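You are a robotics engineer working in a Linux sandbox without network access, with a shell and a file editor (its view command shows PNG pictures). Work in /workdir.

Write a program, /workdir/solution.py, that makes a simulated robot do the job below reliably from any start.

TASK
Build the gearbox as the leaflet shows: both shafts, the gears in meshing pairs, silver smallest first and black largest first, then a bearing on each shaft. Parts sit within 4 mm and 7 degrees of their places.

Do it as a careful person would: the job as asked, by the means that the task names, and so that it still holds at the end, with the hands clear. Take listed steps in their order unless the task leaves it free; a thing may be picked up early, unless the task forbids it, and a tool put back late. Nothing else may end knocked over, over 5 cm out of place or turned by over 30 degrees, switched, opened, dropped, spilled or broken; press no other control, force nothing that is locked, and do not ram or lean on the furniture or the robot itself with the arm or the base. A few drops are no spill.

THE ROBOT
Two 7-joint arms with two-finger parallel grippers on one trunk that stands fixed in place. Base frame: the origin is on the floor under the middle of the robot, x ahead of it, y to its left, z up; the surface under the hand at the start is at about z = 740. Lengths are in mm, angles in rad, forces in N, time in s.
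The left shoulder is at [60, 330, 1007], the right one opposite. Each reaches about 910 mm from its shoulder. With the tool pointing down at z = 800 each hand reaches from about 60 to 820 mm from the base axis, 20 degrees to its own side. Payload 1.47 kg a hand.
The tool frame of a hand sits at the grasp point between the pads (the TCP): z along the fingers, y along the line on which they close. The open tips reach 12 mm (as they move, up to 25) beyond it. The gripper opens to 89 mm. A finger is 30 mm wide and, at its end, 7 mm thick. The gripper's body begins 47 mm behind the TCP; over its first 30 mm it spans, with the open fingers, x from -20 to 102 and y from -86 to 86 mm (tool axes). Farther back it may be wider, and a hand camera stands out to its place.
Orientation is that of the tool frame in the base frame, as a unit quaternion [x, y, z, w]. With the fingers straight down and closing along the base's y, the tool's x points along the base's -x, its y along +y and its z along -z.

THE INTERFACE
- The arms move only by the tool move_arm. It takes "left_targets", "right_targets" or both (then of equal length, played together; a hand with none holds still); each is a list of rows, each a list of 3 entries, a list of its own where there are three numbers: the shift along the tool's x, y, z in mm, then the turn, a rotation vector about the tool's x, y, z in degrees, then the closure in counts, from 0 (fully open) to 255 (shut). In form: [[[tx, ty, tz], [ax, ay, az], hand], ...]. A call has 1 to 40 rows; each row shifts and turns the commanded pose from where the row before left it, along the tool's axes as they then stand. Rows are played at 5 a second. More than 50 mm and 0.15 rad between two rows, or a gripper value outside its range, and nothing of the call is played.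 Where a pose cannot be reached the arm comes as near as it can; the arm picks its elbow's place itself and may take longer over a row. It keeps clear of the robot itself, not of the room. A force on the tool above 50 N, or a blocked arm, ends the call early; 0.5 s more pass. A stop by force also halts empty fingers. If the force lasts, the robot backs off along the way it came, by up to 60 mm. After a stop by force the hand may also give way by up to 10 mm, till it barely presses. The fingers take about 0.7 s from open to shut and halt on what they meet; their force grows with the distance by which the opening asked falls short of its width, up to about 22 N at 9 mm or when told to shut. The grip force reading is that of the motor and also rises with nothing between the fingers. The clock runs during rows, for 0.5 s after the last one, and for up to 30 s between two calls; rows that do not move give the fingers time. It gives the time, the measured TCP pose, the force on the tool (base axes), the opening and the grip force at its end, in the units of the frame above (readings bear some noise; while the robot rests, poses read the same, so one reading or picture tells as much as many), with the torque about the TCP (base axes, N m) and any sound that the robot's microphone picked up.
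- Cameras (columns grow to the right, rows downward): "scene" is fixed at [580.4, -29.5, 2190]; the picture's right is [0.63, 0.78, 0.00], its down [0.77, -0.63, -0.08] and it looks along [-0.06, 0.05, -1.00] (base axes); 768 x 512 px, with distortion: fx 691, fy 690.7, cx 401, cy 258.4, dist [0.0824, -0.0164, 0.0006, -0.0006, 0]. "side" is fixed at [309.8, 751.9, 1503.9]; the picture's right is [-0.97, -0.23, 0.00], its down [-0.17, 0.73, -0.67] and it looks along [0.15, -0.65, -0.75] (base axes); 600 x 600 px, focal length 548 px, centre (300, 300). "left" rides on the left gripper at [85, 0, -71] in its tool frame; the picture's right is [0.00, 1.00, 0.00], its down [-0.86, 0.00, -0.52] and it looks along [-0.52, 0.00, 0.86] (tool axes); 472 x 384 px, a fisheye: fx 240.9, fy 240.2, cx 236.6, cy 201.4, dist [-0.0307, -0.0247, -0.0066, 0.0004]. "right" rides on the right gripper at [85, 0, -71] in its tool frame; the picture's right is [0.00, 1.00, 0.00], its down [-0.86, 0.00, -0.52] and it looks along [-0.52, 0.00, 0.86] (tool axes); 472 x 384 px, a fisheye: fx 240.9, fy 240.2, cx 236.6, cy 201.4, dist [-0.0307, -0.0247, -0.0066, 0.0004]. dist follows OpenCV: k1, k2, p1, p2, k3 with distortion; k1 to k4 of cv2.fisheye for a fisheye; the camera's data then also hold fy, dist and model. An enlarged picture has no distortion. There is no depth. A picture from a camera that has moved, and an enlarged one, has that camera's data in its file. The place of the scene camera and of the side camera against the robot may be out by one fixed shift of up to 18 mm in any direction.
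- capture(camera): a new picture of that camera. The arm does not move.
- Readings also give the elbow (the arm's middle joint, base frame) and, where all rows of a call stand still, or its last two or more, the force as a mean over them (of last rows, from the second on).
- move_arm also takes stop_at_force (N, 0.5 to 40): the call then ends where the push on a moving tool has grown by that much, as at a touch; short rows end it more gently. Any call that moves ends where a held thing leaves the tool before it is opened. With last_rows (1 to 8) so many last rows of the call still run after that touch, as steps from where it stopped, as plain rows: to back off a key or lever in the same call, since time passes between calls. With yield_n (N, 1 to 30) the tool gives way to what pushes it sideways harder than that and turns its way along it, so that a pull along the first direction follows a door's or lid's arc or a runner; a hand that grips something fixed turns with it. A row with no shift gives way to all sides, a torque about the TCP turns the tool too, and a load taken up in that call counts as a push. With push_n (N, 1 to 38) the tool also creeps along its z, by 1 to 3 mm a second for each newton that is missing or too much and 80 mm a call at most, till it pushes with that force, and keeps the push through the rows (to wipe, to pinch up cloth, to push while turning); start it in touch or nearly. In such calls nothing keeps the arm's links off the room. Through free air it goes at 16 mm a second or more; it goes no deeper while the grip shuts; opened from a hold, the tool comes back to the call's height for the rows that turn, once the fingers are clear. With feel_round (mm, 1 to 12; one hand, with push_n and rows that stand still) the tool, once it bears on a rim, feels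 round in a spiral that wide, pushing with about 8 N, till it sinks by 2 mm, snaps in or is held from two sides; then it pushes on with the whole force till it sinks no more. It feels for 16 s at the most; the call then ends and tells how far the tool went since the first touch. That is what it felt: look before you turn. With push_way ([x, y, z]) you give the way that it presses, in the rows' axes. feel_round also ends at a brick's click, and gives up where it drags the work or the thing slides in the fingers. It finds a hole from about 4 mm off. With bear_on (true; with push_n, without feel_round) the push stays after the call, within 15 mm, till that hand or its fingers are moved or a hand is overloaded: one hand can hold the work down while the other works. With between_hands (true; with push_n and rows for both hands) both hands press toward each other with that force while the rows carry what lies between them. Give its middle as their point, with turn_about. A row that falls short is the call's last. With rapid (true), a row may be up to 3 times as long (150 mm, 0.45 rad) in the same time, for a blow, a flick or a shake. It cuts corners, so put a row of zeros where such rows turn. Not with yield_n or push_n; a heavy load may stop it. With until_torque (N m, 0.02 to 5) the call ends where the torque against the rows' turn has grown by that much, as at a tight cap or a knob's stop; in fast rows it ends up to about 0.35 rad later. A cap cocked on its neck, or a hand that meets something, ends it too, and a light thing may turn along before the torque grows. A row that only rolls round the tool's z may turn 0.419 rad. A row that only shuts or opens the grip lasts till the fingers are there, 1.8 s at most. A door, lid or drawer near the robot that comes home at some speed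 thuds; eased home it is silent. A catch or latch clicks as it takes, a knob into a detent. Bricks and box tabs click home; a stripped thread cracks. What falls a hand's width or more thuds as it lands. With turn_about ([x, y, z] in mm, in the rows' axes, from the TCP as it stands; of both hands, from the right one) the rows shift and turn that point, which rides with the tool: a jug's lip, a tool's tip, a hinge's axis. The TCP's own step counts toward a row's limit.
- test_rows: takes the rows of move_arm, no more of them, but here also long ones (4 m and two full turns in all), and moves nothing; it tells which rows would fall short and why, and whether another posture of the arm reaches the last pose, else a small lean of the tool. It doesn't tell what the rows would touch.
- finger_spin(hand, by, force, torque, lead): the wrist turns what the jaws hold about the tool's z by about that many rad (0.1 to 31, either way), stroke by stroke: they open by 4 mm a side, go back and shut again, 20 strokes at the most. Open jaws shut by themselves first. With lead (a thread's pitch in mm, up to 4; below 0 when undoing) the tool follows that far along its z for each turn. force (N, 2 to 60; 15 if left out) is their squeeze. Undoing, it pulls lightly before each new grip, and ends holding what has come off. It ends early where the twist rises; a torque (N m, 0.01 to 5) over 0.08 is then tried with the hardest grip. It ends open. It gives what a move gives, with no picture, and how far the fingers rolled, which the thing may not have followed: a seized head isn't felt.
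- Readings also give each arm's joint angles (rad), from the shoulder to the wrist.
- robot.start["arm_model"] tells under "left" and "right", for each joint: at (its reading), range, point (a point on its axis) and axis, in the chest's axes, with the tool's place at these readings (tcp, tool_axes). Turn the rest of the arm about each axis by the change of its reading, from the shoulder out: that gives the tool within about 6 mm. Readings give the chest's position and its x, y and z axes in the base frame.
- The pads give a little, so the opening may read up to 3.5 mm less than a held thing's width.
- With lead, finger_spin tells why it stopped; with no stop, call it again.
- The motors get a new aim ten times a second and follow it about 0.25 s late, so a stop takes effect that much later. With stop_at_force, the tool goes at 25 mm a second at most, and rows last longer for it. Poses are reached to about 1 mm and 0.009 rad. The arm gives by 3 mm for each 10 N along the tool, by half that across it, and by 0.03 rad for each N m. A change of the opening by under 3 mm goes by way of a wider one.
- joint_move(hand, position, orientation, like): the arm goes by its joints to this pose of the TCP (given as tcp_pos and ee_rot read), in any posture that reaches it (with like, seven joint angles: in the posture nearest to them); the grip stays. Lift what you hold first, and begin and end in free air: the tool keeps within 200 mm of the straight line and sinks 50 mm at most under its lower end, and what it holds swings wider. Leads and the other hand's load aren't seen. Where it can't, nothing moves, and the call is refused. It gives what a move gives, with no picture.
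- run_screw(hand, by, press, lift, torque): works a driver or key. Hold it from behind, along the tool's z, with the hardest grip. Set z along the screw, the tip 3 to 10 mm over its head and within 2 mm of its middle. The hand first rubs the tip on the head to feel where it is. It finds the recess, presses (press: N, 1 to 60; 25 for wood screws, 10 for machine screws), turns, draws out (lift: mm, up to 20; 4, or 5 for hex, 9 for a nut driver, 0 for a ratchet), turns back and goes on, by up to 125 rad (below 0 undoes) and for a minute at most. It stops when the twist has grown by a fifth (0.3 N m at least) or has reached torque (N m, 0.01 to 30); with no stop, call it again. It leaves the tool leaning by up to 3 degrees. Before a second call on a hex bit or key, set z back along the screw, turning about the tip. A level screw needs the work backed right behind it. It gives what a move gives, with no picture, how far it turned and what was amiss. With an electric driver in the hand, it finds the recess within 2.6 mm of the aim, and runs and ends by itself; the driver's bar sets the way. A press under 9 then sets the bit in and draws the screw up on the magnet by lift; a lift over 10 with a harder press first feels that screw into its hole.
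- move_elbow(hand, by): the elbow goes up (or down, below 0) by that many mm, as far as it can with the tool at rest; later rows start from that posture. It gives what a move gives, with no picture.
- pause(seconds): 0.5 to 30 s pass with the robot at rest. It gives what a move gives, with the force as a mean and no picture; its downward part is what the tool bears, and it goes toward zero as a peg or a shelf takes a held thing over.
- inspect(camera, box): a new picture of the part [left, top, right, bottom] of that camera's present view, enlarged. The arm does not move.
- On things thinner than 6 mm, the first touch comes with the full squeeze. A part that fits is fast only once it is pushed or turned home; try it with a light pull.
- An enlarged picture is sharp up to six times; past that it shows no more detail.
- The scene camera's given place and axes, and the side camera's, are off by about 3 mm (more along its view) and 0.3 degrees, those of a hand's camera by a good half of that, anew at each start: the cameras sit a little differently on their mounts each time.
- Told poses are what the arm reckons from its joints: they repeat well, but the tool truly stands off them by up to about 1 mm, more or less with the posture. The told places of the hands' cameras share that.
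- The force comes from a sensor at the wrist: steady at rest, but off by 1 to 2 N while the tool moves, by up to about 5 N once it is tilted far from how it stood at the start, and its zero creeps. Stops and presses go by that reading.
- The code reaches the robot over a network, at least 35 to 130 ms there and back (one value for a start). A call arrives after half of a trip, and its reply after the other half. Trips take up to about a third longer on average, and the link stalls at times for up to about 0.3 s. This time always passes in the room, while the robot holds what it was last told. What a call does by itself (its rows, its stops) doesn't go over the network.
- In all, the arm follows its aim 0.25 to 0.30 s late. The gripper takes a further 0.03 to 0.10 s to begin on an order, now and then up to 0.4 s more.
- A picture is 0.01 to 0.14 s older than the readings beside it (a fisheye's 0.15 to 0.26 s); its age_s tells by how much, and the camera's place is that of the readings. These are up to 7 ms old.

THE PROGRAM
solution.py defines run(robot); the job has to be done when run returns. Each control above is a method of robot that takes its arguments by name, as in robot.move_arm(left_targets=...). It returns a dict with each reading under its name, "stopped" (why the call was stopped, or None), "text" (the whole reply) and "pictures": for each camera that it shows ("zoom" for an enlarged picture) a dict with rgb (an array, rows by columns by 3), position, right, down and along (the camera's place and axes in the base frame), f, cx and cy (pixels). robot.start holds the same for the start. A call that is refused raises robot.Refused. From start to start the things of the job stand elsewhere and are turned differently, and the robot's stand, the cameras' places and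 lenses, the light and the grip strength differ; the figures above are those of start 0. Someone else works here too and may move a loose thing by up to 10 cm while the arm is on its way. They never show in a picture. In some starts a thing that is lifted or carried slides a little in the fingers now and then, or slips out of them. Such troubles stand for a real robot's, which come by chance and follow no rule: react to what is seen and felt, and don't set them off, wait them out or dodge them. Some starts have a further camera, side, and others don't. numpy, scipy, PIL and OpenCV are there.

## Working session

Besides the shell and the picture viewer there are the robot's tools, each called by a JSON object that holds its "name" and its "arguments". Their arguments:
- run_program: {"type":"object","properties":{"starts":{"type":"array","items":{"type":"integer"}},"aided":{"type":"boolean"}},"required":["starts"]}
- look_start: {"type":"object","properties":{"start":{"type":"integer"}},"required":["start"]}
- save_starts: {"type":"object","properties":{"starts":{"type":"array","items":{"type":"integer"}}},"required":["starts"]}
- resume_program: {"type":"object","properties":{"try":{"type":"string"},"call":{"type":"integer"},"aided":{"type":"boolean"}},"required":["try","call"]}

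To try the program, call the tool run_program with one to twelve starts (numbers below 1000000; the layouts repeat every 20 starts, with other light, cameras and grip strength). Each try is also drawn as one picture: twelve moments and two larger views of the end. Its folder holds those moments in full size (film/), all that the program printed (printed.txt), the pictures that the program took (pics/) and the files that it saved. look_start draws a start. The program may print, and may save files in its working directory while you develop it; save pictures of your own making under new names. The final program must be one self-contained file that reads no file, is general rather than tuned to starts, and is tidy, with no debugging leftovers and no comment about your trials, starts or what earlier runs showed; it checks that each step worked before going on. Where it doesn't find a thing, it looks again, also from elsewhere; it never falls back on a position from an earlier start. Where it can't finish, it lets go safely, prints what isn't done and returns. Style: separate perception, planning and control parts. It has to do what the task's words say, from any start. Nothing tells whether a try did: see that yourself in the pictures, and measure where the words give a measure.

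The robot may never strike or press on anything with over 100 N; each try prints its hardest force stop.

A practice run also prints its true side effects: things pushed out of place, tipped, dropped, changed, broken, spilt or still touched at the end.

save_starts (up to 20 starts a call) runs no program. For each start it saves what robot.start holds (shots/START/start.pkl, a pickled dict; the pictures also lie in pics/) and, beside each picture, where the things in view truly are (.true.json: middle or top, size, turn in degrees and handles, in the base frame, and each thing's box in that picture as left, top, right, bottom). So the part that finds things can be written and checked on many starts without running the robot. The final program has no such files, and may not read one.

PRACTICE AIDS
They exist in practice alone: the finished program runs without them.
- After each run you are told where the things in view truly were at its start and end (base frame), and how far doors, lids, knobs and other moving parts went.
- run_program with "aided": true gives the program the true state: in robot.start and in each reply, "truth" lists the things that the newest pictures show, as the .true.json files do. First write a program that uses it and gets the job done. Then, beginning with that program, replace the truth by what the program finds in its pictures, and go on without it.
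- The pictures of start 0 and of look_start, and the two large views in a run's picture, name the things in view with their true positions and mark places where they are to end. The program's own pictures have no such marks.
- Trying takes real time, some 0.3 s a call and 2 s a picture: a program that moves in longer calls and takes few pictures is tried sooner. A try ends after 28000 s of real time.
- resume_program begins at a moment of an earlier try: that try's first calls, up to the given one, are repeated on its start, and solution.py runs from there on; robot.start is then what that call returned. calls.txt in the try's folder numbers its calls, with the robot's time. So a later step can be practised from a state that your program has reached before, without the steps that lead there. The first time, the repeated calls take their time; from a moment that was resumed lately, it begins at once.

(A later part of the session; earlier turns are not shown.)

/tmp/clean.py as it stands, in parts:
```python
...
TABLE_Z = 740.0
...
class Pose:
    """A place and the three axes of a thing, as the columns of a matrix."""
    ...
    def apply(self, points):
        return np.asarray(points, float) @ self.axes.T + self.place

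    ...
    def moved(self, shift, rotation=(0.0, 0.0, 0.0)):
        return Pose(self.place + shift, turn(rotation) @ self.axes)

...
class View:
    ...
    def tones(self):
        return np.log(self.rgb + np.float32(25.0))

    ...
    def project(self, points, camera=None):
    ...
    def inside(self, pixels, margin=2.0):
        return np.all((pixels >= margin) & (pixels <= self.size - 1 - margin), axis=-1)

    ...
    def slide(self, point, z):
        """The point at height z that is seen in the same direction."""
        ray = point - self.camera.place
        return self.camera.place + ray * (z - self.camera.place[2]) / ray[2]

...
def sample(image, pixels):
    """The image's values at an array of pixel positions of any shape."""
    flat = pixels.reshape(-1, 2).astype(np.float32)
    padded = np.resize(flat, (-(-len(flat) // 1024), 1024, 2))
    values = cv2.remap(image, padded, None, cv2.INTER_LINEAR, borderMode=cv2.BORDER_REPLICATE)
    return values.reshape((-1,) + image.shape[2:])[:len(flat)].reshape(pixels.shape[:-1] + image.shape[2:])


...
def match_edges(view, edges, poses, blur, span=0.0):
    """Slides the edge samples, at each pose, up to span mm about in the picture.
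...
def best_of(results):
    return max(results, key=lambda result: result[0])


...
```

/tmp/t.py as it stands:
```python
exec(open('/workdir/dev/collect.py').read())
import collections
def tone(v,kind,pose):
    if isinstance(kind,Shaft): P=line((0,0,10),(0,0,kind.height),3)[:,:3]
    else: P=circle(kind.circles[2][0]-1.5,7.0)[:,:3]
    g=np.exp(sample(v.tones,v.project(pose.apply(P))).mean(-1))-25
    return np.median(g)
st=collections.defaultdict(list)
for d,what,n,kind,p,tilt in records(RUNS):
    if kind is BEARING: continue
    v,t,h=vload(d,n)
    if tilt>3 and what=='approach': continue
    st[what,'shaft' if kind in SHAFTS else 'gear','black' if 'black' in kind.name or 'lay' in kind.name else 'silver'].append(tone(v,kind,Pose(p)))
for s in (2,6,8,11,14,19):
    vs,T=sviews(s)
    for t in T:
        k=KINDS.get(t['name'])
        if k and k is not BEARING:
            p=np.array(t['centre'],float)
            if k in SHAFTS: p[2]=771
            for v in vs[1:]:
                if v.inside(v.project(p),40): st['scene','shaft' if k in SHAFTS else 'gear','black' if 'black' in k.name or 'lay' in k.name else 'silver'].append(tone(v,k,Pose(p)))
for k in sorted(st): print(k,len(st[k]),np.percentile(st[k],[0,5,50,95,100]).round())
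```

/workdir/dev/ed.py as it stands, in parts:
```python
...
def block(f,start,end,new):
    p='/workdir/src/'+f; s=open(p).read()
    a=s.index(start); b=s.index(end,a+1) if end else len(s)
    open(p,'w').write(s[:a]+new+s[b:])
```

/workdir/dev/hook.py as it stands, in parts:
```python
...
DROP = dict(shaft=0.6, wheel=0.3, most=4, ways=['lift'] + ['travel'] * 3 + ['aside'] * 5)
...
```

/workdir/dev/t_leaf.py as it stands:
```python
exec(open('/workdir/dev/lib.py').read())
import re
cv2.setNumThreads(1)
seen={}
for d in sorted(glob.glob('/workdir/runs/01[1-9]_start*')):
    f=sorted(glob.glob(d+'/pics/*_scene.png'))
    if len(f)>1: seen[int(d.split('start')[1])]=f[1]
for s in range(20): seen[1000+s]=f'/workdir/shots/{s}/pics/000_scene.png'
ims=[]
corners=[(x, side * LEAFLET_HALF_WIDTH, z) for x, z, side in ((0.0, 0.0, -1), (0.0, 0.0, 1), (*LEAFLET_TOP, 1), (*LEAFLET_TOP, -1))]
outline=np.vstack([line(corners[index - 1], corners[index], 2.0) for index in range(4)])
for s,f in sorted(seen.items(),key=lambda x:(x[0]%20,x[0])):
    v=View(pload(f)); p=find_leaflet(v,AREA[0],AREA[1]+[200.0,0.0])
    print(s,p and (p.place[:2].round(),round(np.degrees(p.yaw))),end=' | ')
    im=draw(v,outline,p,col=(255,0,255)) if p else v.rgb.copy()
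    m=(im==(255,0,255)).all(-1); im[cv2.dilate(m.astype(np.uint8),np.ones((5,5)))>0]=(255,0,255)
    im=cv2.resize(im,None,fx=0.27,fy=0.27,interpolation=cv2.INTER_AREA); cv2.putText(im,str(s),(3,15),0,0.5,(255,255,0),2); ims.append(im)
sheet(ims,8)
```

View /tmp/m.png

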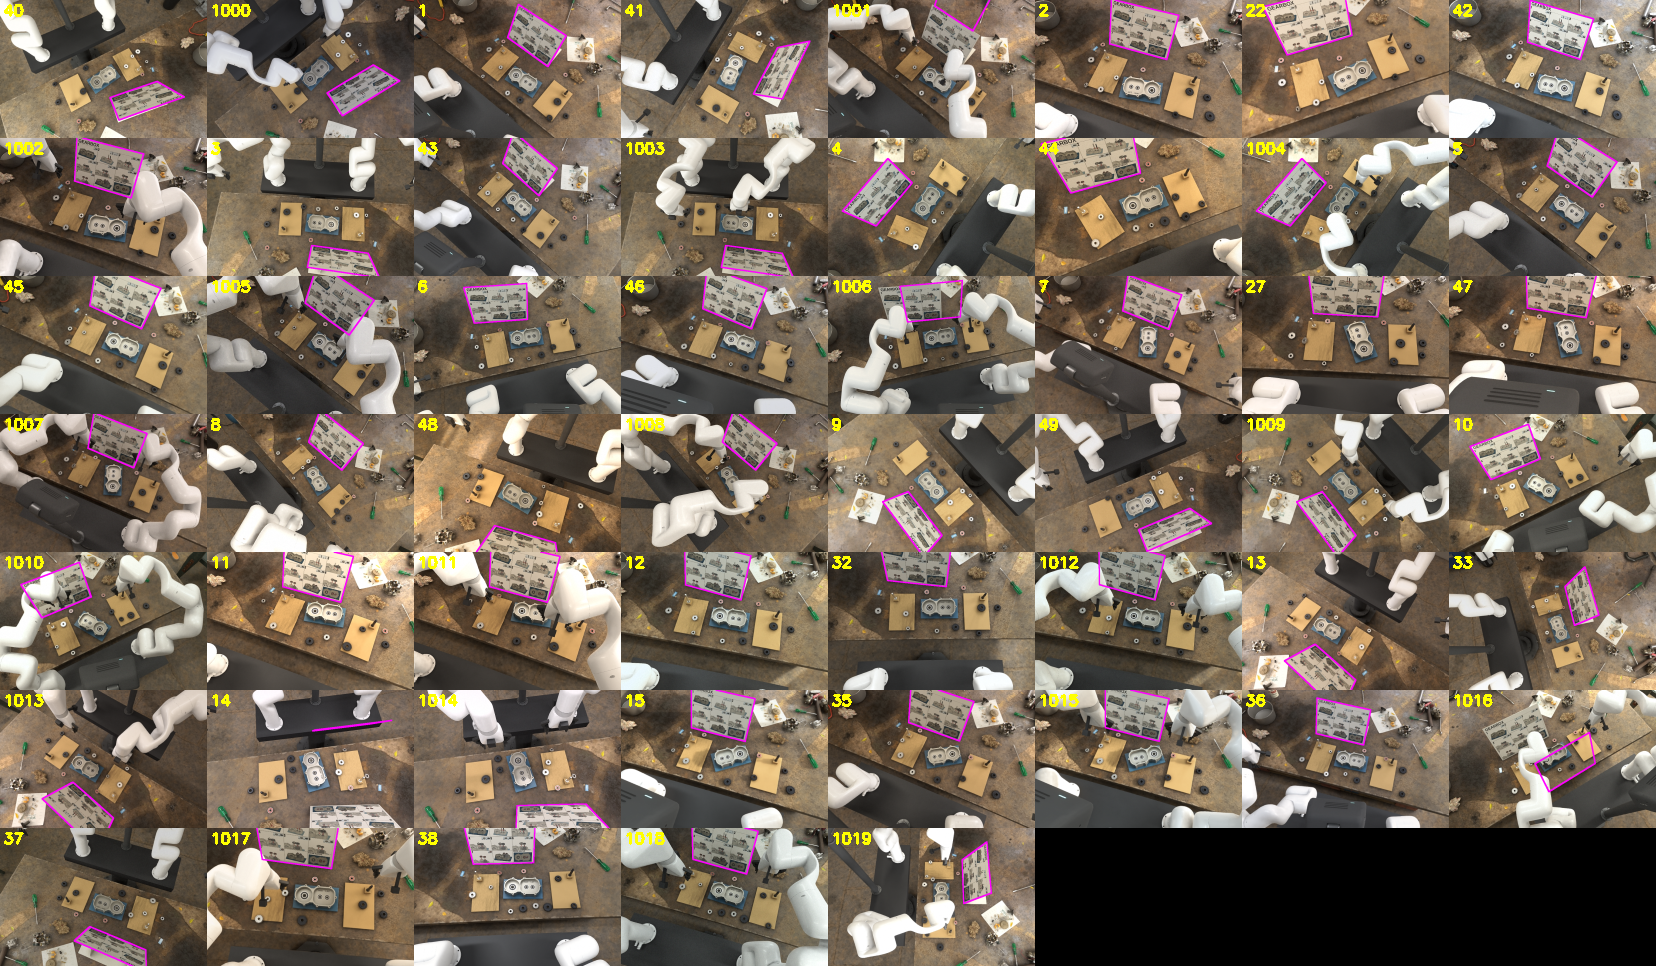

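```bash
cd /workdir; python3 - <<'E'
exec(open('dev/ed.py').read())
block('d_parts.py','''    matches = []
    for _, foot in sorted(feet''','def open_ground','''    sheet = np.linspace(*np.reshape(corners, (2, 2, 3)).mean(1), 12)[1:-1, None] + np.outer(np.linspace(-195, 195, 20), [0, 1, 0])
    grey, matches = view.tones.mean(-1), []
    for _, foot in sorted(feet, key=lambda found: -found[0])[:30]:
        for score, pose in match_edges(view, outline, [foot.moved(y * foot.axes[:, 1]) for y in (0, -50, 50)], 2.5, 25.0):
            pixels = view.project(pose.apply(sheet))
            seen = view.inside(pixels)
            paper = np.mean(sample(grey, pixels)[seen] > np.median(grey[::8, ::8]) + 0.2) if seen.any() else 0.0
            matches.append((score * min(paper, 0.5) / (0.3 + 0.2 * seen.mean()), pose))
    if not matches or best_of(matches)[0] < 0.3:
        return None
    pose = best_of(matches)[1]
    return Pose(view.slide(pose.place, TABLE_Z), pose.axes)


''')
E
sed 's/^    im=draw.*/    print(np.round([m[0] for m in TOP],2)); im=draw(v,outline,p,col=(255,0,255)) if p else v.rgb.copy()/' dev/t_leaf.py > /tmp/t.py
sed -i 's/^seen={}/seen={}; _b=best_of\ndef best_of(r):\n    global TOP\n    b=_b(r); TOP=[b,_b([x for x in r if flat_distance(x[1].place,b[1].place)>80])]; return b/' /tmp/t.py; python3 /tmp/t.py | paste - - -
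```

```text
40 (array([698., 211.]), -10) | [0.84 0.21]	1000 (array([713., 212.]), -8) | [0.86 0.33]	1 (array([636.,  92.]), 0) | [0.9  0.28]
41 (array([658., 101.]), 0) | [0.88 0.23]	1001 None | [0.24 0.24]	2 (array([654., 119.]), 1) | [0.86 0.32]
22 (array([658., 122.]), 1) | [0.7  0.31]	42 (array([652., 120.]), 1) | [0.87 0.36]	1002 (array([655., 123.]), 0) | [0.73 0.33]
3 (array([592., 199.]), -4) | [0.84 0.2 ]	43 (array([589., 197.]), -4) | [0.82 0.28]	1003 (array([592., 199.]), -4) | [0.84 0.25]
4 (array([668., 151.]), -4) | [0.91 0.33]	44 (array([654., 140.]), -4) | [0.65 0.35]	1004 (array([668., 151.]), -4) | [0.91 0.24]
5 (array([594., 137.]), 0) | [0.75 0.3 ]	45 (array([599., 131.]), -2) | [0.74 0.29]	1005 (array([595., 144.]), -2) | [0.62 0.36]
6 (array([590., 110.]), -8) | [0.91 0.27]	46 (array([598., 117.]), -8) | [0.73 0.33]	1006 (array([610., 121.]), -14) | [0.4  0.38]
7 (array([573.,  59.]), 0) | [0.82 0.28]	27 (array([559.,  54.]), 0) | [0.62 0.28]	47 (array([585.,  49.]), -2) | [0.64 0.32]
1007 (array([574.,  59.]), -2) | [0.73 0.28]	8 (array([646., -62.]), 6) | [0.8  0.28]	48 (array([660., -44.]), 6) | [0.6  0.25]
1008 (array([645., -61.]), 6) | [0.72 0.43]	9 (array([701., -11.]), -2) | [0.88 0.35]	49 (array([697., -22.]), -2) | [0.83 0.25]
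1009 (array([701., -11.]), -2) | [0.88 0.31]	10 (array([606.,  32.]), 0) | [0.9  0.29]	1010 (array([605.,  32.]), 0) | [0.69 0.21]
11 (array([692.,  -3.]), 2) | [0.64 0.28]	1011 (array([691.,  -1.]), 2) | [0.67 0.28]	12 (array([699.,  97.]), -6) | [0.65 0.36]
32 (array([706., 102.]), -6) | [0.62 0.33]	1012 (array([700.,  97.]), -6) | [0.5  0.31]	13 (array([746., 170.]), -6) | [0.71 0.36]
33 (array([740., 176.]), -6) | [0.87 0.31]	1013 (array([747., 168.]), -6) | [0.71 0.29]	14 (array([700.,  68.]), -6) | [0.65 0.28]
1014 (array([700.,  68.]), -6) | [0.65 0.28]	15 (array([572.,  93.]), 0) | [0.75 0.29]	35 (array([573.,  90.]), 1) | [0.74 0.25]
1015 (array([573.,  93.]), 0) | [0.68 0.35]	36 (array([655., 239.]), 0) | [0.89 0.26]	1016 (array([156., 301.]), 67) | [0.34 0.29]
37 (array([651., 178.]), -4) | [0.8  0.31]	1017 (array([668., 164.]), -4) | [0.56 0.37]	38 (array([655.,  28.]), 0) | [0.62 0.3 ]
1018 (array([661.,  36.]), 0) | [0.64 0.32]	1019 (array([633.,  95.]), 0) | [0.84 0.31]	
```

```bash
cd /workdir; sed -i 's/best_of(matches)\[0\] < 0.3:/best_of(matches)[0] < 0.4:/' src/d_parts.py; cat > dev/rec.sh <<'E'
#!/bin/bash
# rec.sh run: the recoveries in short
awk '/DROP|!! /{on=1} on&&/DROP|!! (pick|fit|find|fetch|choose|approach|play|check)|search_closely|approach|set_down|MISS|FAILED|survey|check OK|stopped/{print NR": "$0} /check OK/{on=0}' /workdir/runs/$1/log.txt | sed -e 's/  */ /g' -e 's/stopped in row \([0-9]*\).*/STOP/' -e 's/ of \[<[a-z ]*[^>]*>, <[a-z ]*\([^>]*\)>.*/ 2nd \1/' | cut -c1-${W:-230}
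E
chmod +x dev/rec.sh; for s in 10 12; do echo == $s; dev/rec.sh 016_start$s; done
```

```text
== 10
66: DROP lay shaft travel row 8 of 20 <[ 443.66 -217.02 946.7 ] tilt 0.0 yaw -22.5>
67: !! play Lost('the lay shaft slipped out of the fingers')
88: search_closely lay shaft at [ 438.76 -189.85 776. ] -> <lay shaft [ 438.91 -222.84 751. ] tilt 87.1 yaw -170.5 sc 0.48> 2nd [ 404.43 -264.89 759.93] tilt 13.3 yaw 19.2 sc 0.28
89: search_closely TRUTH [([429.0, -196.0, 749.0], 93, 23.0)]
93: approach [<[ 424.14 -182.34 771.52] tilt 33.3 yaw -70.0>, <lay shaft [ 438.91 -222.84 751. ] tilt 87.1 yaw -170.5 sc 0.48>] w 12+16
94: play r t177 n17 <[ 424.14 -182.34 771.52] tilt 33.3 yaw -70.0> err [-11.34 31.54 50.98]/0.5 j7 2.44 el 1286 F [-1. 0. 2.] op 28.4 STOP
95: !! pick Setback('the fingers met something on the way to the lay shaft')
116: search_closely lay shaft at [ 428.98 -195.63 749.53] -> <lay shaft [ 438.68 -223.02 750.84] tilt 87.1 yaw 35.8 sc 0.52> 2nd [ 401.35 -271.38 753.15] tilt 53.7 yaw -65.6 sc 0.24
117: search_closely TRUTH [([429.0, -196.0, 749.0], 93, 23.0)]
121: approach [<[ 424.01 -182.51 771.41] tilt 33.3 yaw -70.1>, <lay shaft [ 438.68 -223.02 750.84] tilt 87.1 yaw 35.8 sc 0.52>] w 12+16
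122: play r t253 n18 <[ 424.01 -182.51 771.41] tilt 33.3 yaw -70.1> err [-10.41 32.21 50.59]/0.6 j7 2.40 el 1287 F [-0. -0. 2.] op 28.0 STOP
123: !! pick Setback('the fingers met something on the way to the lay shaft')
136: search_closely lay shaft at [ 428.94 -196.4 748.83] -> <lay shaft [ 438.65 -222.97 750.86] tilt 87.0 yaw -175.0 sc 0.54> 2nd [ 397.42 -272.02 752.68] tilt 59.0 yaw 164.7 sc 0.23
137: search_closely TRUTH [([429.0, -196.0, 749.0], 93, 23.0)]
142: approach [<[ 428.87 -195.83 771.33] tilt 33.1 yaw 109.8>, <lay shaft [ 438.65 -222.97 750.86] tilt 87.0 yaw -175.0 sc 0.54>] w 12+16
151: play r t335 n24 <[ 410.6 -355.46 767.84] tilt 34.4 yaw 120.0> err [-0. -0.04 11.46]/0.2 j7 -2.17 el 1222 F [-0. 0. -1.] op 14.8 STOP
153: set_down done
174: search_closely lay shaft at [ 410.6 -355.44 780. ] -> <lay shaft [ 416.37 -384.81 759.77] tilt 85.8 yaw 53.6 sc 0.51> 2nd [ 381.54 -317.15 747.29] tilt 57.6 yaw 128.4 sc 0.23
175: search_closely TRUTH [([403.0, -359.0, 758.0], 93, -165.0)]
179: approach [<[ 394.79 -343.68 780.04] tilt 46.1 yaw -62.3>, <lay shaft [ 416.37 -384.81 759.77] tilt 85.8 yaw 53.6 sc 0.51>] w 12+16
199: check OK lay shaft on the lay seat <[414.35 -53.78 776.14] tilt 0.2 yaw -30.2> off [-0.24 0.03 0.14] cpu 239 mem 314
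277: DROP small silver gear lift row 0 of 4 <[234.68 128.1 796.61] tilt 0.0 yaw 0.5>
278: !! play Lost('the small silver gear slipped out of the fingers')
279: !! pick Lost('the small silver gear slipped out of the fingers')
291: approach [<[234.46 127.85 766.61] tilt 0.0 yaw 0.5>, <small silver gear [234.46 127.85 747. ] tilt 0.0 yaw -10.7 sc 0.72>] w 36+16
312: check OK small silver gear on the main seat <[380.26 -75.06 800.69] tilt 0.2 yaw -127.2> off [-0.31 0.28 0.69] cpu 263 mem 314
358: !! play Lost('the large silver gear slipped out of the fingers')
359: !! pick Lost('the large silver gear slipped out of the fingers')
371: approach [<[440.83 246.99 769.66] tilt 15.7 yaw -84.8>, <large silver gear [440.67 243.6 750.19] tilt 15.7 yaw -89.7 sc 0.69>] w 42+16
392: check OK large silver gear on the main seat <[380.62 -75.23 814.22] tilt 0.2 yaw -138.2> off [-0. 0.07 0.22] cpu 288 mem 314
503: !! play Lost('the ball bearing slipped out of the fingers')
519: approach [<[ 529.42 -238.77 766.9 ] tilt 0.0 yaw 162.5>, <ball bearing [ 529.42 -238.77 745. ] tilt 0.0 yaw 162.5 sc 0.99>] w 32+16
524: DROP ball bearing travel row 4 of 12 <[ 440.5 -140.81 906. ] tilt 0.1 yaw -179.5>
525: !! play Lost('the ball bearing slipped out of the fingers')
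532: check FAILED
547: approach [<[549.49 14.89 766.9 ] tilt 0.0 yaw 164.4>, <ball bearing [549.49 14.89 745. ] tilt 0.0 yaw 144.4 sc 0.99>] w 32+16
568: check OK ball bearing on the main seat <[380.94 -75.68 840.01] tilt 0.3 yaw -14.8> off [ 0.32 -0.22 0.01] cpu 338 mem 314
576: !! choose OutOfReach("no fitting pose is in the right arm's reach")
587: survey case <[380.62 -75.46 776. ] tilt 0.0 yaw 32.5> leaflet <[598. 26. 740.] tilt 0.0 yaw -0.5> shift [-6.51 -4.17 -1.95]
597: approach [<[ 514.74 -224.52 766.9 ] tilt 0.0 yaw -37.3>, <ball bearing [ 514.74 -224.52 745. ] tilt 0.0 yaw -57.3 sc 0.99>] w 32+16
618: check OK ball bearing on the lay seat <[415.2 -53.65 840.48] tilt 0.9 yaw 30.0> off [0.82 0.18 0.48] cpu 354 mem 326
== 12
35: DROP main shaft aside row 0 of 1 <[490.26 -64.5 907.4 ] tilt 0.1 yaw 80.7>
36: !! play Lost('the main shaft slipped out of the fingers')
44: check FAILED
72: search_closely main shaft at [ 509.79 -101.99 791. ] -> None 2nd [512.04 -78.45 773.57] tilt 15.3 yaw -12.7 sc 0.35
73: search_closely TRUTH [([432.0, -100.0, 781.0], 135, -87.0)]
82: search_closely main shaft at [509.78 5.61 791. ] -> None 2nd [514.56 8.18 773.03] tilt 42.3 yaw -26.5 sc 0.22
83: search_closely TRUTH [([432.0, -100.0, 781.0], 135, -87.0)]
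87: survey case <[510.79 -81.29 776. ] tilt 0.0 yaw -90.1> leaflet <[697. 98. 740.] tilt 0.0 yaw -6.5> shift [-1.66 1.91 1.97]
123: search_closely main shaft at [583. 245. 759.] -> None 2nd [613.19 190.77 747.33] tilt 89.9 yaw 179.9 sc 0.16
124: search_closely TRUTH [([432.0, -100.0, 781.0], 135, -87.0)]
134: search_closely main shaft at [ 439. -100. 759.] -> <main shaft [ 456.69 -104.43 804.65] tilt 45.1 yaw 120.0 sc 0.56> 2nd [ 454.6 -104.05 802.39] tilt 45.2 yaw 126.8 sc 0.36
135: search_closely TRUTH [([432.0, -100.0, 781.0], 135, -87.0)]
139: approach [<[420.3 -96.5 775.58] tilt 17.5 yaw 167.7>, <main shaft [ 456.69 -104.43 804.65] tilt 45.1 yaw 120.0 sc 0.56>] w 12+16
148: play r t389 n24 <[ 417.17 -276.34 764.68] tilt 0.0 yaw 160.0> err [ 0.73 -0.16 11.32]/0.2 j7 -1.85 el 1211 F [ 0. -0. 1.] op 11.7 STOP
150: set_down done
171: search_closely main shaft at [ 430.79 -281.29 785. ] -> <main shaft [ 468.69 -287.06 758.68] tilt 87.1 yaw -113.1 sc 0.48> 2nd [ 515.74 -349.94 758.58] tilt 46.0 yaw 75.3 sc 0.29
172: search_closely TRUTH [([436.0, -277.0, 758.0], 93, -109.0)]
176: approach [<[ 414.95 -269.42 779.35] tilt 45.9 yaw -18.2>, <main shaft [ 468.69 -287.06 758.68] tilt 87.1 yaw -113.1 sc 0.48>] w 12+16
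196: check OK main shaft on the main seat <[511.05 -81.48 775.11] tilt 0.3 yaw 164.7> off [ 0.41 -0.05 -0.89] cpu 406 mem 355
209: DROP lay shaft lift row 0 of 4 <[ 578.73 -357.25 848.28] tilt 0.0 yaw 128.5>
228: check OK lay shaft on the lay seat <[ 510.96 -121.66 776.23] tilt 0.4 yaw -89.4> off [-0.18 0.23 0.23] cpu 410 mem 355
252: DROP smallest silver gear aside row 0 of 1 <[510.27 -62.52 905.8 ] tilt 0.1 yaw 85.6>
253: !! play Lost('the smallest silver gear slipped out of the fingers')
261: check FAILED
282: search_closely smallest silver gear at [ 509.83 -101.97 791. ] -> <smallest silver gear [483.61 -73.52 783.04] tilt 0.7 yaw 89.9 sc 0.82> 2nd [511.73 -81.9 777.95] tilt 46.2 yaw -159.2 sc 0.39
283: search_closely TRUTH [([482.0, -74.0, 783.0], 0, 151.0)]
285: !! approach Setback('the fingers have no room at the smallest silver gear')
286: !! pick Setback('the fingers have no room at the smallest silver gear')
298: search_closely smallest silver gear at [483.27 -73.7 783. ] -> <smallest silver gear [483.46 -73.43 782.65] tilt 0.3 yaw -106.2 sc 0.81> 2nd [ 511.8 -121.8 779.44] tilt 82.8 yaw -118.8 sc 0.27
299: search_closely TRUTH [([482.0, -74.0, 783.0], 0, 151.0)]
304: approach [<[489.59 -77.14 807.79] tilt 11.4 yaw 149.9>, <smallest silver gear [483.46 -73.43 782.65] tilt 0.3 yaw -106.2 sc 0.81>] w 30+8
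326: check OK smallest silver gear on the main seat <[510.65 -81.7 785.98] tilt 0.2 yaw 174.1> off [-0.06 -0.41 -0.02] cpu 440 mem 355
335: !! approach Setback('the largest black gear does not lie as it was seen')
336: !! pick Setback('the largest black gear does not lie as it was seen')
352: approach [<[ 523.48 -291.6 772.57] tilt 0.0 yaw -10.5>, <largest black gear [ 523.48 -291.6 756. ] tilt 0.0 yaw -0.5 sc 0.57>] w 58+16
357: DROP largest black gear travel row 2 of 15 <[ 521.79 -272.67 905. ] tilt 0.0 yaw -18.3>
358: !! play Lost('the largest black gear slipped out of the fingers')
374: approach [<[ 523.72 -295.49 772.57] tilt 0.0 yaw -81.3>, <largest black gear [ 523.72 -295.49 756. ] tilt 0.0 yaw -78.0 sc 0.64>] w 58+16
395: check OK largest black gear on the lay seat <[ 510.81 -121.86 786.27] tilt 0.2 yaw -83.8> off [-0.21 -0.23 0.27] cpu 479 mem 355
599: !! play Lost('the ball bearing slipped out of the fingers')
600: !! pick Lost('the ball bearing slipped out of the fingers')
612: approach [<[ 657.37 -234.12 766.9 ] tilt 0.0 yaw -128.4>, <ball bearing [ 657.37 -234.12 745. ] tilt 0.0 yaw -148.4 sc 0.95>] w 32+16
633: check OK ball bearing on the main seat <[511.02 -80.91 841.02] tilt 0.7 yaw 75.4> off [0.38 0.45 1.02] cpu 531 mem 355
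```

```bash
cd /workdir; wc -l src/*; cat src/a_geometry.py src/b_view.py
```

```text
  285 src/a_geometry.py
  179 src/b_view.py
  106 src/c_case.py
  346 src/d_parts.py
  410 src/e_plan.py
  194 src/f_arm.py
  413 src/g_job.py
 1933 total
"""Builds the gearbox: two shafts, four meshing pairs of gears and two bearings.

Lengths are in mm, angles in rad, and places in the robot's base frame.
The file has four parts: the things, perception, planning and control.
"""
from dataclasses import dataclass, field, replace
from functools import cached_property

import cv2
import numpy as np
from scipy.ndimage import maximum_filter
from scipy.spatial.transform import Rotation

# =============================================================================
# The things
# =============================================================================

UP = np.array([0.0, 0.0, 1.0])
TABLE_Z = 740.0
BOARD_Z = 749.0
HOLDER_Z = 771.0
SEAT_Z = 776.0
RIM_Z = 796.0
STACK_BASE = 779.0
STACK_TOP = 864.0
SEAT_SPACING = 40.0
SHAFT_FOOT = 20.0
SHAFT_CHAMFER = 3.0
COLLAR_THICKNESS = 3.0
COLLAR_RADIUS = 10.0
FACE_WIDTH = 10.0
LEAFLET_HALF_WIDTH = 210.0
LEAFLET_TOP = (151.0, 262.0)


def unit(vector):
    return vector / np.linalg.norm(vector, axis=-1, keepdims=True)


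def wrap(angle):
    return (angle + np.pi) % (2 * np.pi) - np.pi


def turn(rotation_vector):
    return cv2.Rodrigues(np.asarray(rotation_vector, float))[0]


def yawed(angle):
    return turn([0.0, 0.0, angle])


def heading(angle):
    angle = np.asarray(angle, float)
    return np.stack([np.cos(angle), np.sin(angle), np.zeros_like(angle)], -1)


def bearing_of(vector):
    return float(np.arctan2(vector[1], vector[0]))


def at_height(point, z):
    return np.array([point[0], point[1], z], float)


def flat_distance(a, b):
    return float(np.hypot(a[0] - b[0], a[1] - b[1]))


@dataclass
class Pose:
    """A place and the three axes of a thing, as the columns of a matrix."""
    place: np.ndarray
    axes: np.ndarray = field(default_factory=lambda: np.eye(3))

    def apply(self, points):
        return np.asarray(points, float) @ self.axes.T + self.place

    def local(self, points):
        return (np.asarray(points, float) - self.place) @ self.axes

    def __mul__(self, other):
        return Pose(self.apply(other.place), self.axes @ other.axes)

    def inverse(self):
        return Pose(-self.place @ self.axes, self.axes.T)

    def moved(self, shift, rotation=(0.0, 0.0, 0.0)):
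        return Pose(self.place + shift, turn(rotation) @ self.axes)

    def swung(self, pivot, rotation):
        return Pose(pivot + turn(rotation) @ (self.place - pivot), turn(rotation) @ self.axes)

    @property
    def axis(self):
        return self.axes[:, 2]

    @property
    def tilt(self):
        return float(np.arccos(min(1.0, abs(self.axes[2, 2]))))

    @property
    def yaw(self):
        return bearing_of(self.axes[:, 0])


def rotation_vector(axes):
    return Rotation.from_matrix(axes).as_rotvec()


def mismatch(one, other):
    """How far two poses are apart, a turn counting as the shift that it gives 80 mm away."""
    return max(np.linalg.norm(one.place - other.place), 80.0 * np.linalg.norm(rotation_vector(one.axes.T @ other.axes)))


def rotation_between(start, end):
    """The shortest rotation, as a vector, that takes one direction to another."""
    across = np.cross(start, end)
    return across * np.arctan2(np.linalg.norm(across), start @ end) / (np.linalg.norm(across) + 1e-12)


def grid(xs, ys, z, spacing):
    """Points that fill a level rectangle and its mirror image in y."""
    axes = [np.linspace(low, high, int(np.ceil((high - low) / spacing)) + 1) for low, high in (xs, ys)]
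    points = np.array([(x, y, z) for x in axes[0] for y in axes[1]])
    return np.vstack([points, points[points[:, 1] != 0.0] * [1.0, -1.0, 1.0]])


def circle(radius, z, centre=(0.0, 0.0), start=0.0, end=2 * np.pi, spacing=1.2):
    """Edge samples along a circle: rows of a point and the edge's direction there."""
    count = max(8, int(radius * (end - start) / spacing))
    angles = start + (end - start) * (np.arange(count) + 0.5) / count
    return np.hstack([heading(angles) * radius + [centre[0], centre[1], z], heading(angles + np.pi / 2)])


def line(start, end, spacing=2.0):
    start, end = np.array(start, float), np.array(end, float)
    count = max(2, int(np.linalg.norm(end - start) / spacing))
    points = start + np.outer((np.arange(count) + 0.5) / count, end - start)
    return np.hstack([points, np.tile(unit(end - start), (count, 1))])


@dataclass(frozen=True)
class Part:
    """A round part with its axis along z, gripped at radius. Its outline lists radius and z from bottom to top."""
    name: str
    black: bool
    radius: float
    outline: tuple

    @property
    def top(self):
        return self.outline[-1][1]

    @property
    def ends(self):
        return np.outer([self.outline[0][1], self.top], UP)

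    @property
    def middle(self):
        return self.ends.mean(0)

    @property
    def width(self):
        return 2 * max(radius for radius, _ in self.outline)

    @property
    def extent(self):
        return max(self.radius, self.top - self.middle[2])

    def depth(self, axis):
        """How far below its origin it reaches when its axis points this way."""
        return max(radius * np.hypot(axis[0], axis[1]) - z * axis[2] for radius, z in self.outline)

    def lowest_z(self, pose):
        return pose.place[2] - self.depth(pose.axis)


@dataclass(frozen=True)
class Wheel(Part):
    """A gear or a bearing, about its middle; x runs through a tooth. The circles are the edges of its face."""
    circles: tuple
    teeth: int = 0
    most_slide = 9.0
    witnesses = 2

    def edges(self, pose, eye, spacing=1.2):
        side = np.sign(pose.local(eye)[2])
        return np.vstack([circle(radius, side * z, spacing=spacing) for radius, z in self.circles])

    def shows_to(self, pose, eye):
        return abs(unit(eye - pose.place) @ pose.axis) > 0.27

    def face_up(self, pose):
        return pose if pose.axis[2] >= 0.0 else Pose(pose.place, pose.axes * [1.0, -1.0, -1.0])

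    def slants(self):
        """Angles between its axis and a line of sight, each with how far its edges move as it is rolled by 1 rad."""
        slants = np.arccos(np.arange(1.0, 0.36, -1.6 / self.radius))
        return zip(slants, self.radius * (1.0 - np.cos(slants)) + 3.0 * np.sin(slants))

    def resting_axis(self, axis):
        return UP


@dataclass(frozen=True)
class Shaft(Part):
    """A shaft, about the underside of its collar; z points to its top."""
    most_slide = 48.0
    witnesses = 3

    def radius_at(self, z):
        radii, heights = np.transpose(self.outline)
        return np.interp(z, heights + 1e-6 * np.arange(len(heights)), radii, left=0.0, right=0.0)

    def edges(self, pose, eye, spacing=1.2):
        """The edges that show from the point eye. Where the shaft stands low, its foot is in a socket."""
        eye, socketed = pose.local(eye), pose.tilt < 0.3 and pose.place[2] < SEAT_Z + SHAFT_FOOT / 2
        near, distance = bearing_of(eye), np.hypot(eye[0], eye[1])
        outline = [corner for corner in self.outline if corner[1] >= 0.0 or not socketed]
        edges = [circle(radius, z, spacing=spacing) for radius, z in outline if z != self.top - SHAFT_CHAMFER]
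        for (radius, low), (upper_radius, high) in zip(outline, outline[1:]):
            if radius == upper_radius and high - low > 10.0:
                aside = np.arccos(min(1.0, radius / distance))
                for outward in radius * heading([near - aside, near + aside]):
                    edges.append(line(outward + low * UP, outward + high * UP, 3.0 * spacing))
        edges = np.vstack(edges)
        rays = edges[:, None, :3] + unit(eye - edges[:, None, :3]) * np.arange(1.0, 80.0, 1.5)[:, None]
        return edges[np.all(np.hypot(rays[..., 0], rays[..., 1]) > self.radius_at(rays[..., 2]) - 0.1, axis=1)]

    def shows_to(self, pose, eye):
        return True

    def face_up(self, pose):
        return pose

    def slants(self):
        slants = np.radians([10, 17, 24, 31, 38, 46, 54, 63, 75, 90, 105, 117, 126, 134])
        return zip(slants, 0.7 * self.extent * np.sin(slants))

    def resting_axis(self, axis):
        """The nearer one of the ways in which it rests: upright in a socket, or lying on its collar and its top."""
        return UP if axis[2] > 0.7 else unit(unit(axis * [1.0, 1.0, 0.0]) - 0.047 * UP)


def gear(name, black, teeth, bore, hub):
    """A gear of module 2, whose pitch radius in mm equals its number of teeth."""
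    root, crest = teeth - 2.5, teeth + 0.8
    circles = [(bore, 6.0), (bore + 1.0, 7.0), (hub, 7.0)]
    circles += [(root - 0.1, 5.0)] * (root > hub + 1.0) + [(root - 2.5, 5.0)] * (root > hub + 5.0)
    return Wheel(name, black, teeth + 2.0, ((hub, -7.0), (crest, -5.0), (crest, 5.0), (hub, 7.0)), tuple(circles), teeth)


SIZES = ("smallest", "small", "large", "largest")
SILVER_GEARS = [gear(f"{size} silver gear", False, teeth, 6.2, 10.15) for size, teeth in zip(SIZES, (13, 16, 19, 22))]
BLACK_GEARS = [gear(f"{size} black gear", True, teeth, 7.67, 11.7) for size, teeth in zip(SIZES, (18, 21, 24, 27))]
BEARING = Wheel("ball bearing", False, 16.0, ((15.7, -5.0), (15.7, 5.0)),
                ((6.2, 4.2), (6.93, 5.0), (8.58, 5.0), (13.3, 5.0), (15.62, 5.0)))
FOOT = ((4.8, -SHAFT_FOOT), (6.0, 1.5 - SHAFT_FOOT), (6.0, 0.0), (COLLAR_RADIUS, 0.0), (COLLAR_RADIUS, COLLAR_THICKNESS))
SHAFTS = [Shaft("main shaft", False, 6.0, (*FOOT, (6.0, 3.0), (6.0, 85.0), (4.2, 88.0))),
          Shaft("lay shaft", True, 6.0, (*FOOT, (7.5, 3.0), (7.5, 57.5), (6.0, 59.0), (6.0, 75.0), (4.2, 78.0)))]


@dataclass(frozen=True)
class Step:
    """A part and its place: on the main seat (0) or the lay seat (1), at height z."""
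    kind: object
    seat: int
    z: float

    def __str__(self):
        return f"{self.kind.name} on the {('main', 'lay')[self.seat]} seat"

    def place_in(self, case):
        return case.apply([self.seat * SEAT_SPACING, 0.0, self.z - SEAT_Z])


def leaflet_steps():
    steps, base = [Step(shaft, seat, SEAT_Z) for seat, shaft in enumerate(SHAFTS)], STACK_BASE
    for pair in [*zip(SILVER_GEARS, reversed(BLACK_GEARS)), (BEARING, BEARING)]:
        steps += [Step(wheel, seat, base + wheel.top) for seat, wheel in enumerate(pair)]
        base += 2 * pair[0].top
    return steps


STEPS = leaflet_steps()


# =============================================================================
# Perception
# =============================================================================

class View:
    """A picture with its camera. `mount` corrects the camera's told pose."""

    def __init__(self, picture, mount=None):
        self.picture = picture
        told = Pose(np.array(picture["position"], float),
                    np.column_stack([picture["right"], picture["down"], picture["along"]]))
        self.camera = told * mount if mount else told
        self.rgb = np.ascontiguousarray(picture["rgb"], np.uint8)
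        self.size = np.array(self.rgb.shape[1::-1])
        self.focal = np.array([picture["f"], picture.get("fy", picture["f"])])
        self.centre = np.array([picture["cx"], picture["cy"]]) - 0.5
        self.fields = {}

    @cached_property
    def tones(self):
        return np.log(self.rgb + np.float32(25.0))

    @cached_property
    def light(self):
        return cv2.GaussianBlur((self.rgb / np.float32(255.0)) ** 2.2, (0, 0), 0.7)

    def project(self, points, camera=None):
        x, y, z = np.moveaxis((camera or self.camera).local(points), -1, 0)
        model, k = self.picture.get("model"), self.picture.get("dist")
        if model == "fisheye":
            radius = np.hypot(x, y) + 1e-9
            angle = np.minimum(np.arctan2(radius, z), 1.4)
            scale = angle * np.polyval([k[3], k[2], k[1], k[0], 1.0], angle ** 2) / radius
            x, y = x * scale, y * scale
        else:
            x, y = x / np.maximum(z, 1e-3), y / np.maximum(z, 1e-3)
            if k is not None:
                square = np.minimum(x * x + y * y, 1.5)
                scale = np.polyval([k[4], k[1], k[0], 1.0], square)
                x, y = (x * scale + 2 * k[2] * x * y + k[3] * (square + 2 * x * x),
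                        y * scale + 2 * k[3] * x * y + k[2] * (square + 2 * y * y))
        return np.stack([x, y], -1) * self.focal + self.centre

    def inside(self, pixels, margin=2.0):
        return np.all((pixels >= margin) & (pixels <= self.size - 1 - margin), axis=-1)

    def scale_at(self, point):
        """Pixels to the mm, across the line of sight."""
        across = unit(np.cross(point - self.camera.place, self.camera.axes[:, 1]))
        return float(np.linalg.norm(self.project(point + across) - self.project(point)))

    def slide(self, point, z):
        """The point at height z that is seen in the same direction."""
        ray = point - self.camera.place
        return self.camera.place + ray * (z - self.camera.place[2]) / ray[2]

    def edge_field(self, blur):
        blur = max(0.75, round(blur * 4) / 4)
        if blur not in self.fields:
            self.fields[blur] = edge_field(self.tones, blur)
        return self.fields[blur]


def gradients(tones, blur):
    smooth = cv2.GaussianBlur(tones, (0, 0), blur)
    return [cv2.Sobel(smooth, cv2.CV_32F, dx, 1 - dx, scale=blur / 8) for dx in (1, 0)]


def edge_field(tones, blur):
    """Twice the direction of the gradient, as a complex number: of length 1 on a clear edge, else near 0."""
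    right, down = gradients(tones, blur)
    energy = (right ** 2 + down ** 2).sum(-1)
    return ((right + 1j * down) ** 2).sum(-1) / (energy + 4.0 * np.median(energy[::4, ::4]) + 3e-4)


def sample(image, pixels):
    """The image's values at an array of pixel positions of any shape."""
    flat = pixels.reshape(-1, 2).astype(np.float32)
    padded = np.resize(flat, (-(-len(flat) // 1024), 1024, 2))
    values = cv2.remap(image, padded, None, cv2.INTER_LINEAR, borderMode=cv2.BORDER_REPLICATE)
    return values.reshape((-1,) + image.shape[2:])[:len(flat)].reshape(pixels.shape[:-1] + image.shape[2:])


def project_edges(view, edges, pose):
    """The pixels of edge samples, and the normals of the edges in the picture."""
    pixels = view.project(pose.apply(edges[:, :3]))
    along = unit(view.project(pose.apply(edges[:, :3] + 0.05 * edges[:, 3:])) - pixels + 1e-9)
    return pixels, along[:, ::-1] * [-1.0, 1.0]


def match_edges(view, edges, poses, blur, span=0.0):
    """Slides the edge samples, at each pose, up to span mm about in the picture.

    Returns for each pose how well they then lie on the picture's edges (1 at best), and the shifted pose.
    """
    scale = view.scale_at(poses[0].place)
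    field = np.pad(view.edge_field(blur * scale), 1)
    stride = max(1, int(1.3 * blur * scale))
    steps = stride * np.arange(-round(span * scale / stride), round(span * scale / stride) + 1)
    shifts = np.stack(np.meshgrid(steps, steps), -1).reshape(-1, 2)
    results = []
    for pose in poses:
        pixels, normals = project_edges(view, edges, pose)
        cells = np.clip(np.rint(pixels).astype(int) + 1 + shifts[:, None], 0, view.size + 1)
        scores = (field[cells[..., 1], cells[..., 0]] @ (normals @ [1, -1j]) ** 2).real / len(edges)
        results.append((float(scores.max()), shifts[scores.argmax()], pose))
    across = np.linalg.pinv((view.project(poses[0].place + np.eye(3)) - view.project(poses[0].place)).T)
    return [(score, Pose(pose.place + across @ shift, pose.axes)) for score, shift, pose in results]


def best_of(results):
    return max(results, key=lambda result: result[0])


def nearest_edges(view, pixels, normals, reach):
    """For each pixel, how far along its normal the best edge lies, and a weight for it."""
    steps = np.arange(-reach - 1.0, reach + 1.01, 0.5)
    profile = sample(view.light, pixels[:, None] + steps[:, None] * normals[:, None])
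    level = profile.mean((1, 2)) + 0.01
    slope = np.linalg.norm(profile[:, 2:] - profile[:, :-2], axis=-1) / level[:, None]
    left, middle, right = slope[:, :-2], slope[:, 1:-1], slope[:, 2:]
    steps = steps[2:-2]
    peaks = np.where((middle >= left) & (middle > right), middle / (middle + 0.5), 0.0)
    rows = np.arange(len(pixels))
    best = np.argmax(peaks * np.exp(-0.7 * (steps / reach) ** 2), axis=1)
    left, middle, right = left[rows, best], middle[rows, best], right[rows, best]
    between = np.clip(0.5 * (left - right) / np.minimum(left - 2 * middle + right, -1e-6), -0.5, 0.5)
    weights = np.clip(peaks[rows, best] * 4.0 - 0.3, 0.0, 1.0) * view.inside(pixels, reach + 2)
    return steps[best] + 0.5 * between, weights


def fit_edges(sights, state, spread, reaches):
    """Finds the parameters that lay the edge samples on the pictures' edges.

    sights: pairs of a view and its edge samples. state(parameters, view) gives the thing's pose and
    the camera's. spread: how far each parameter may plausibly be from zero. reaches: how far, in
    pixels, the edges are sought in each round. Returns the parameters and the share of samples that fit.
    """
    spread = np.asarray(spread, float)
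    values = np.zeros(len(spread))

    def pixels_at(parameters):
        parts = []
        for view, edges in sights:
            pose, camera = state(parameters, view)
            parts.append(view.project(pose.apply(edges[:, :3]), camera))
        return np.vstack(parts)

    share = 0.0
    for reach in reaches:
        pixels, normals, offsets, weights = pixels_at(values), [], [], []
        for (view, edges), own in zip(sights, np.split(pixels, np.cumsum([len(e) for _, e in sights]))):
            normals.append(project_edges(view, edges, state(values, view)[0])[1])
            offset, weight = nearest_edges(view, own, normals[-1], reach)
            offsets.append(offset)
            weights.append(weight)
        normals, offsets, weights = np.vstack(normals), np.hstack(offsets), np.hstack(weights)
        jacobian = np.column_stack([np.sum((pixels_at(values + step) - pixels) * normals, 1) / 1e-3
                                    for step in np.diag(spread * 1e-3)])
        step, trust = np.zeros(len(spread)), weights
        for _ in range(5):
            step = np.linalg.solve((jacobian.T * trust) @ jacobian + 3.0 * np.eye(len(spread)),
                                   (jacobian.T * trust) @ offsets - 3.0 * values / spread)
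            misses = offsets - jacobian @ step
            trust = weights / (1.0 + (misses / (0.25 * reach)) ** 2) ** 2
        values = values + step * spread
        share = float(np.mean(weights * (np.abs(misses) < 0.8)))
    return values, share


def refine(sights, pose, spread, reaches=(4, 3, 2, 2, 1.5), frame=np.eye(3)):
    """Fits a pose; spread gives the freedom of its shift along, and its turn about, the frame's axes."""
    def state(values, view):
        return pose.moved(frame @ values[:3], frame @ values[3:]), None

    values, share = fit_edges(sights, state, np.maximum(spread, 1e-6), reaches)
    return state(values, None)[0], share
```

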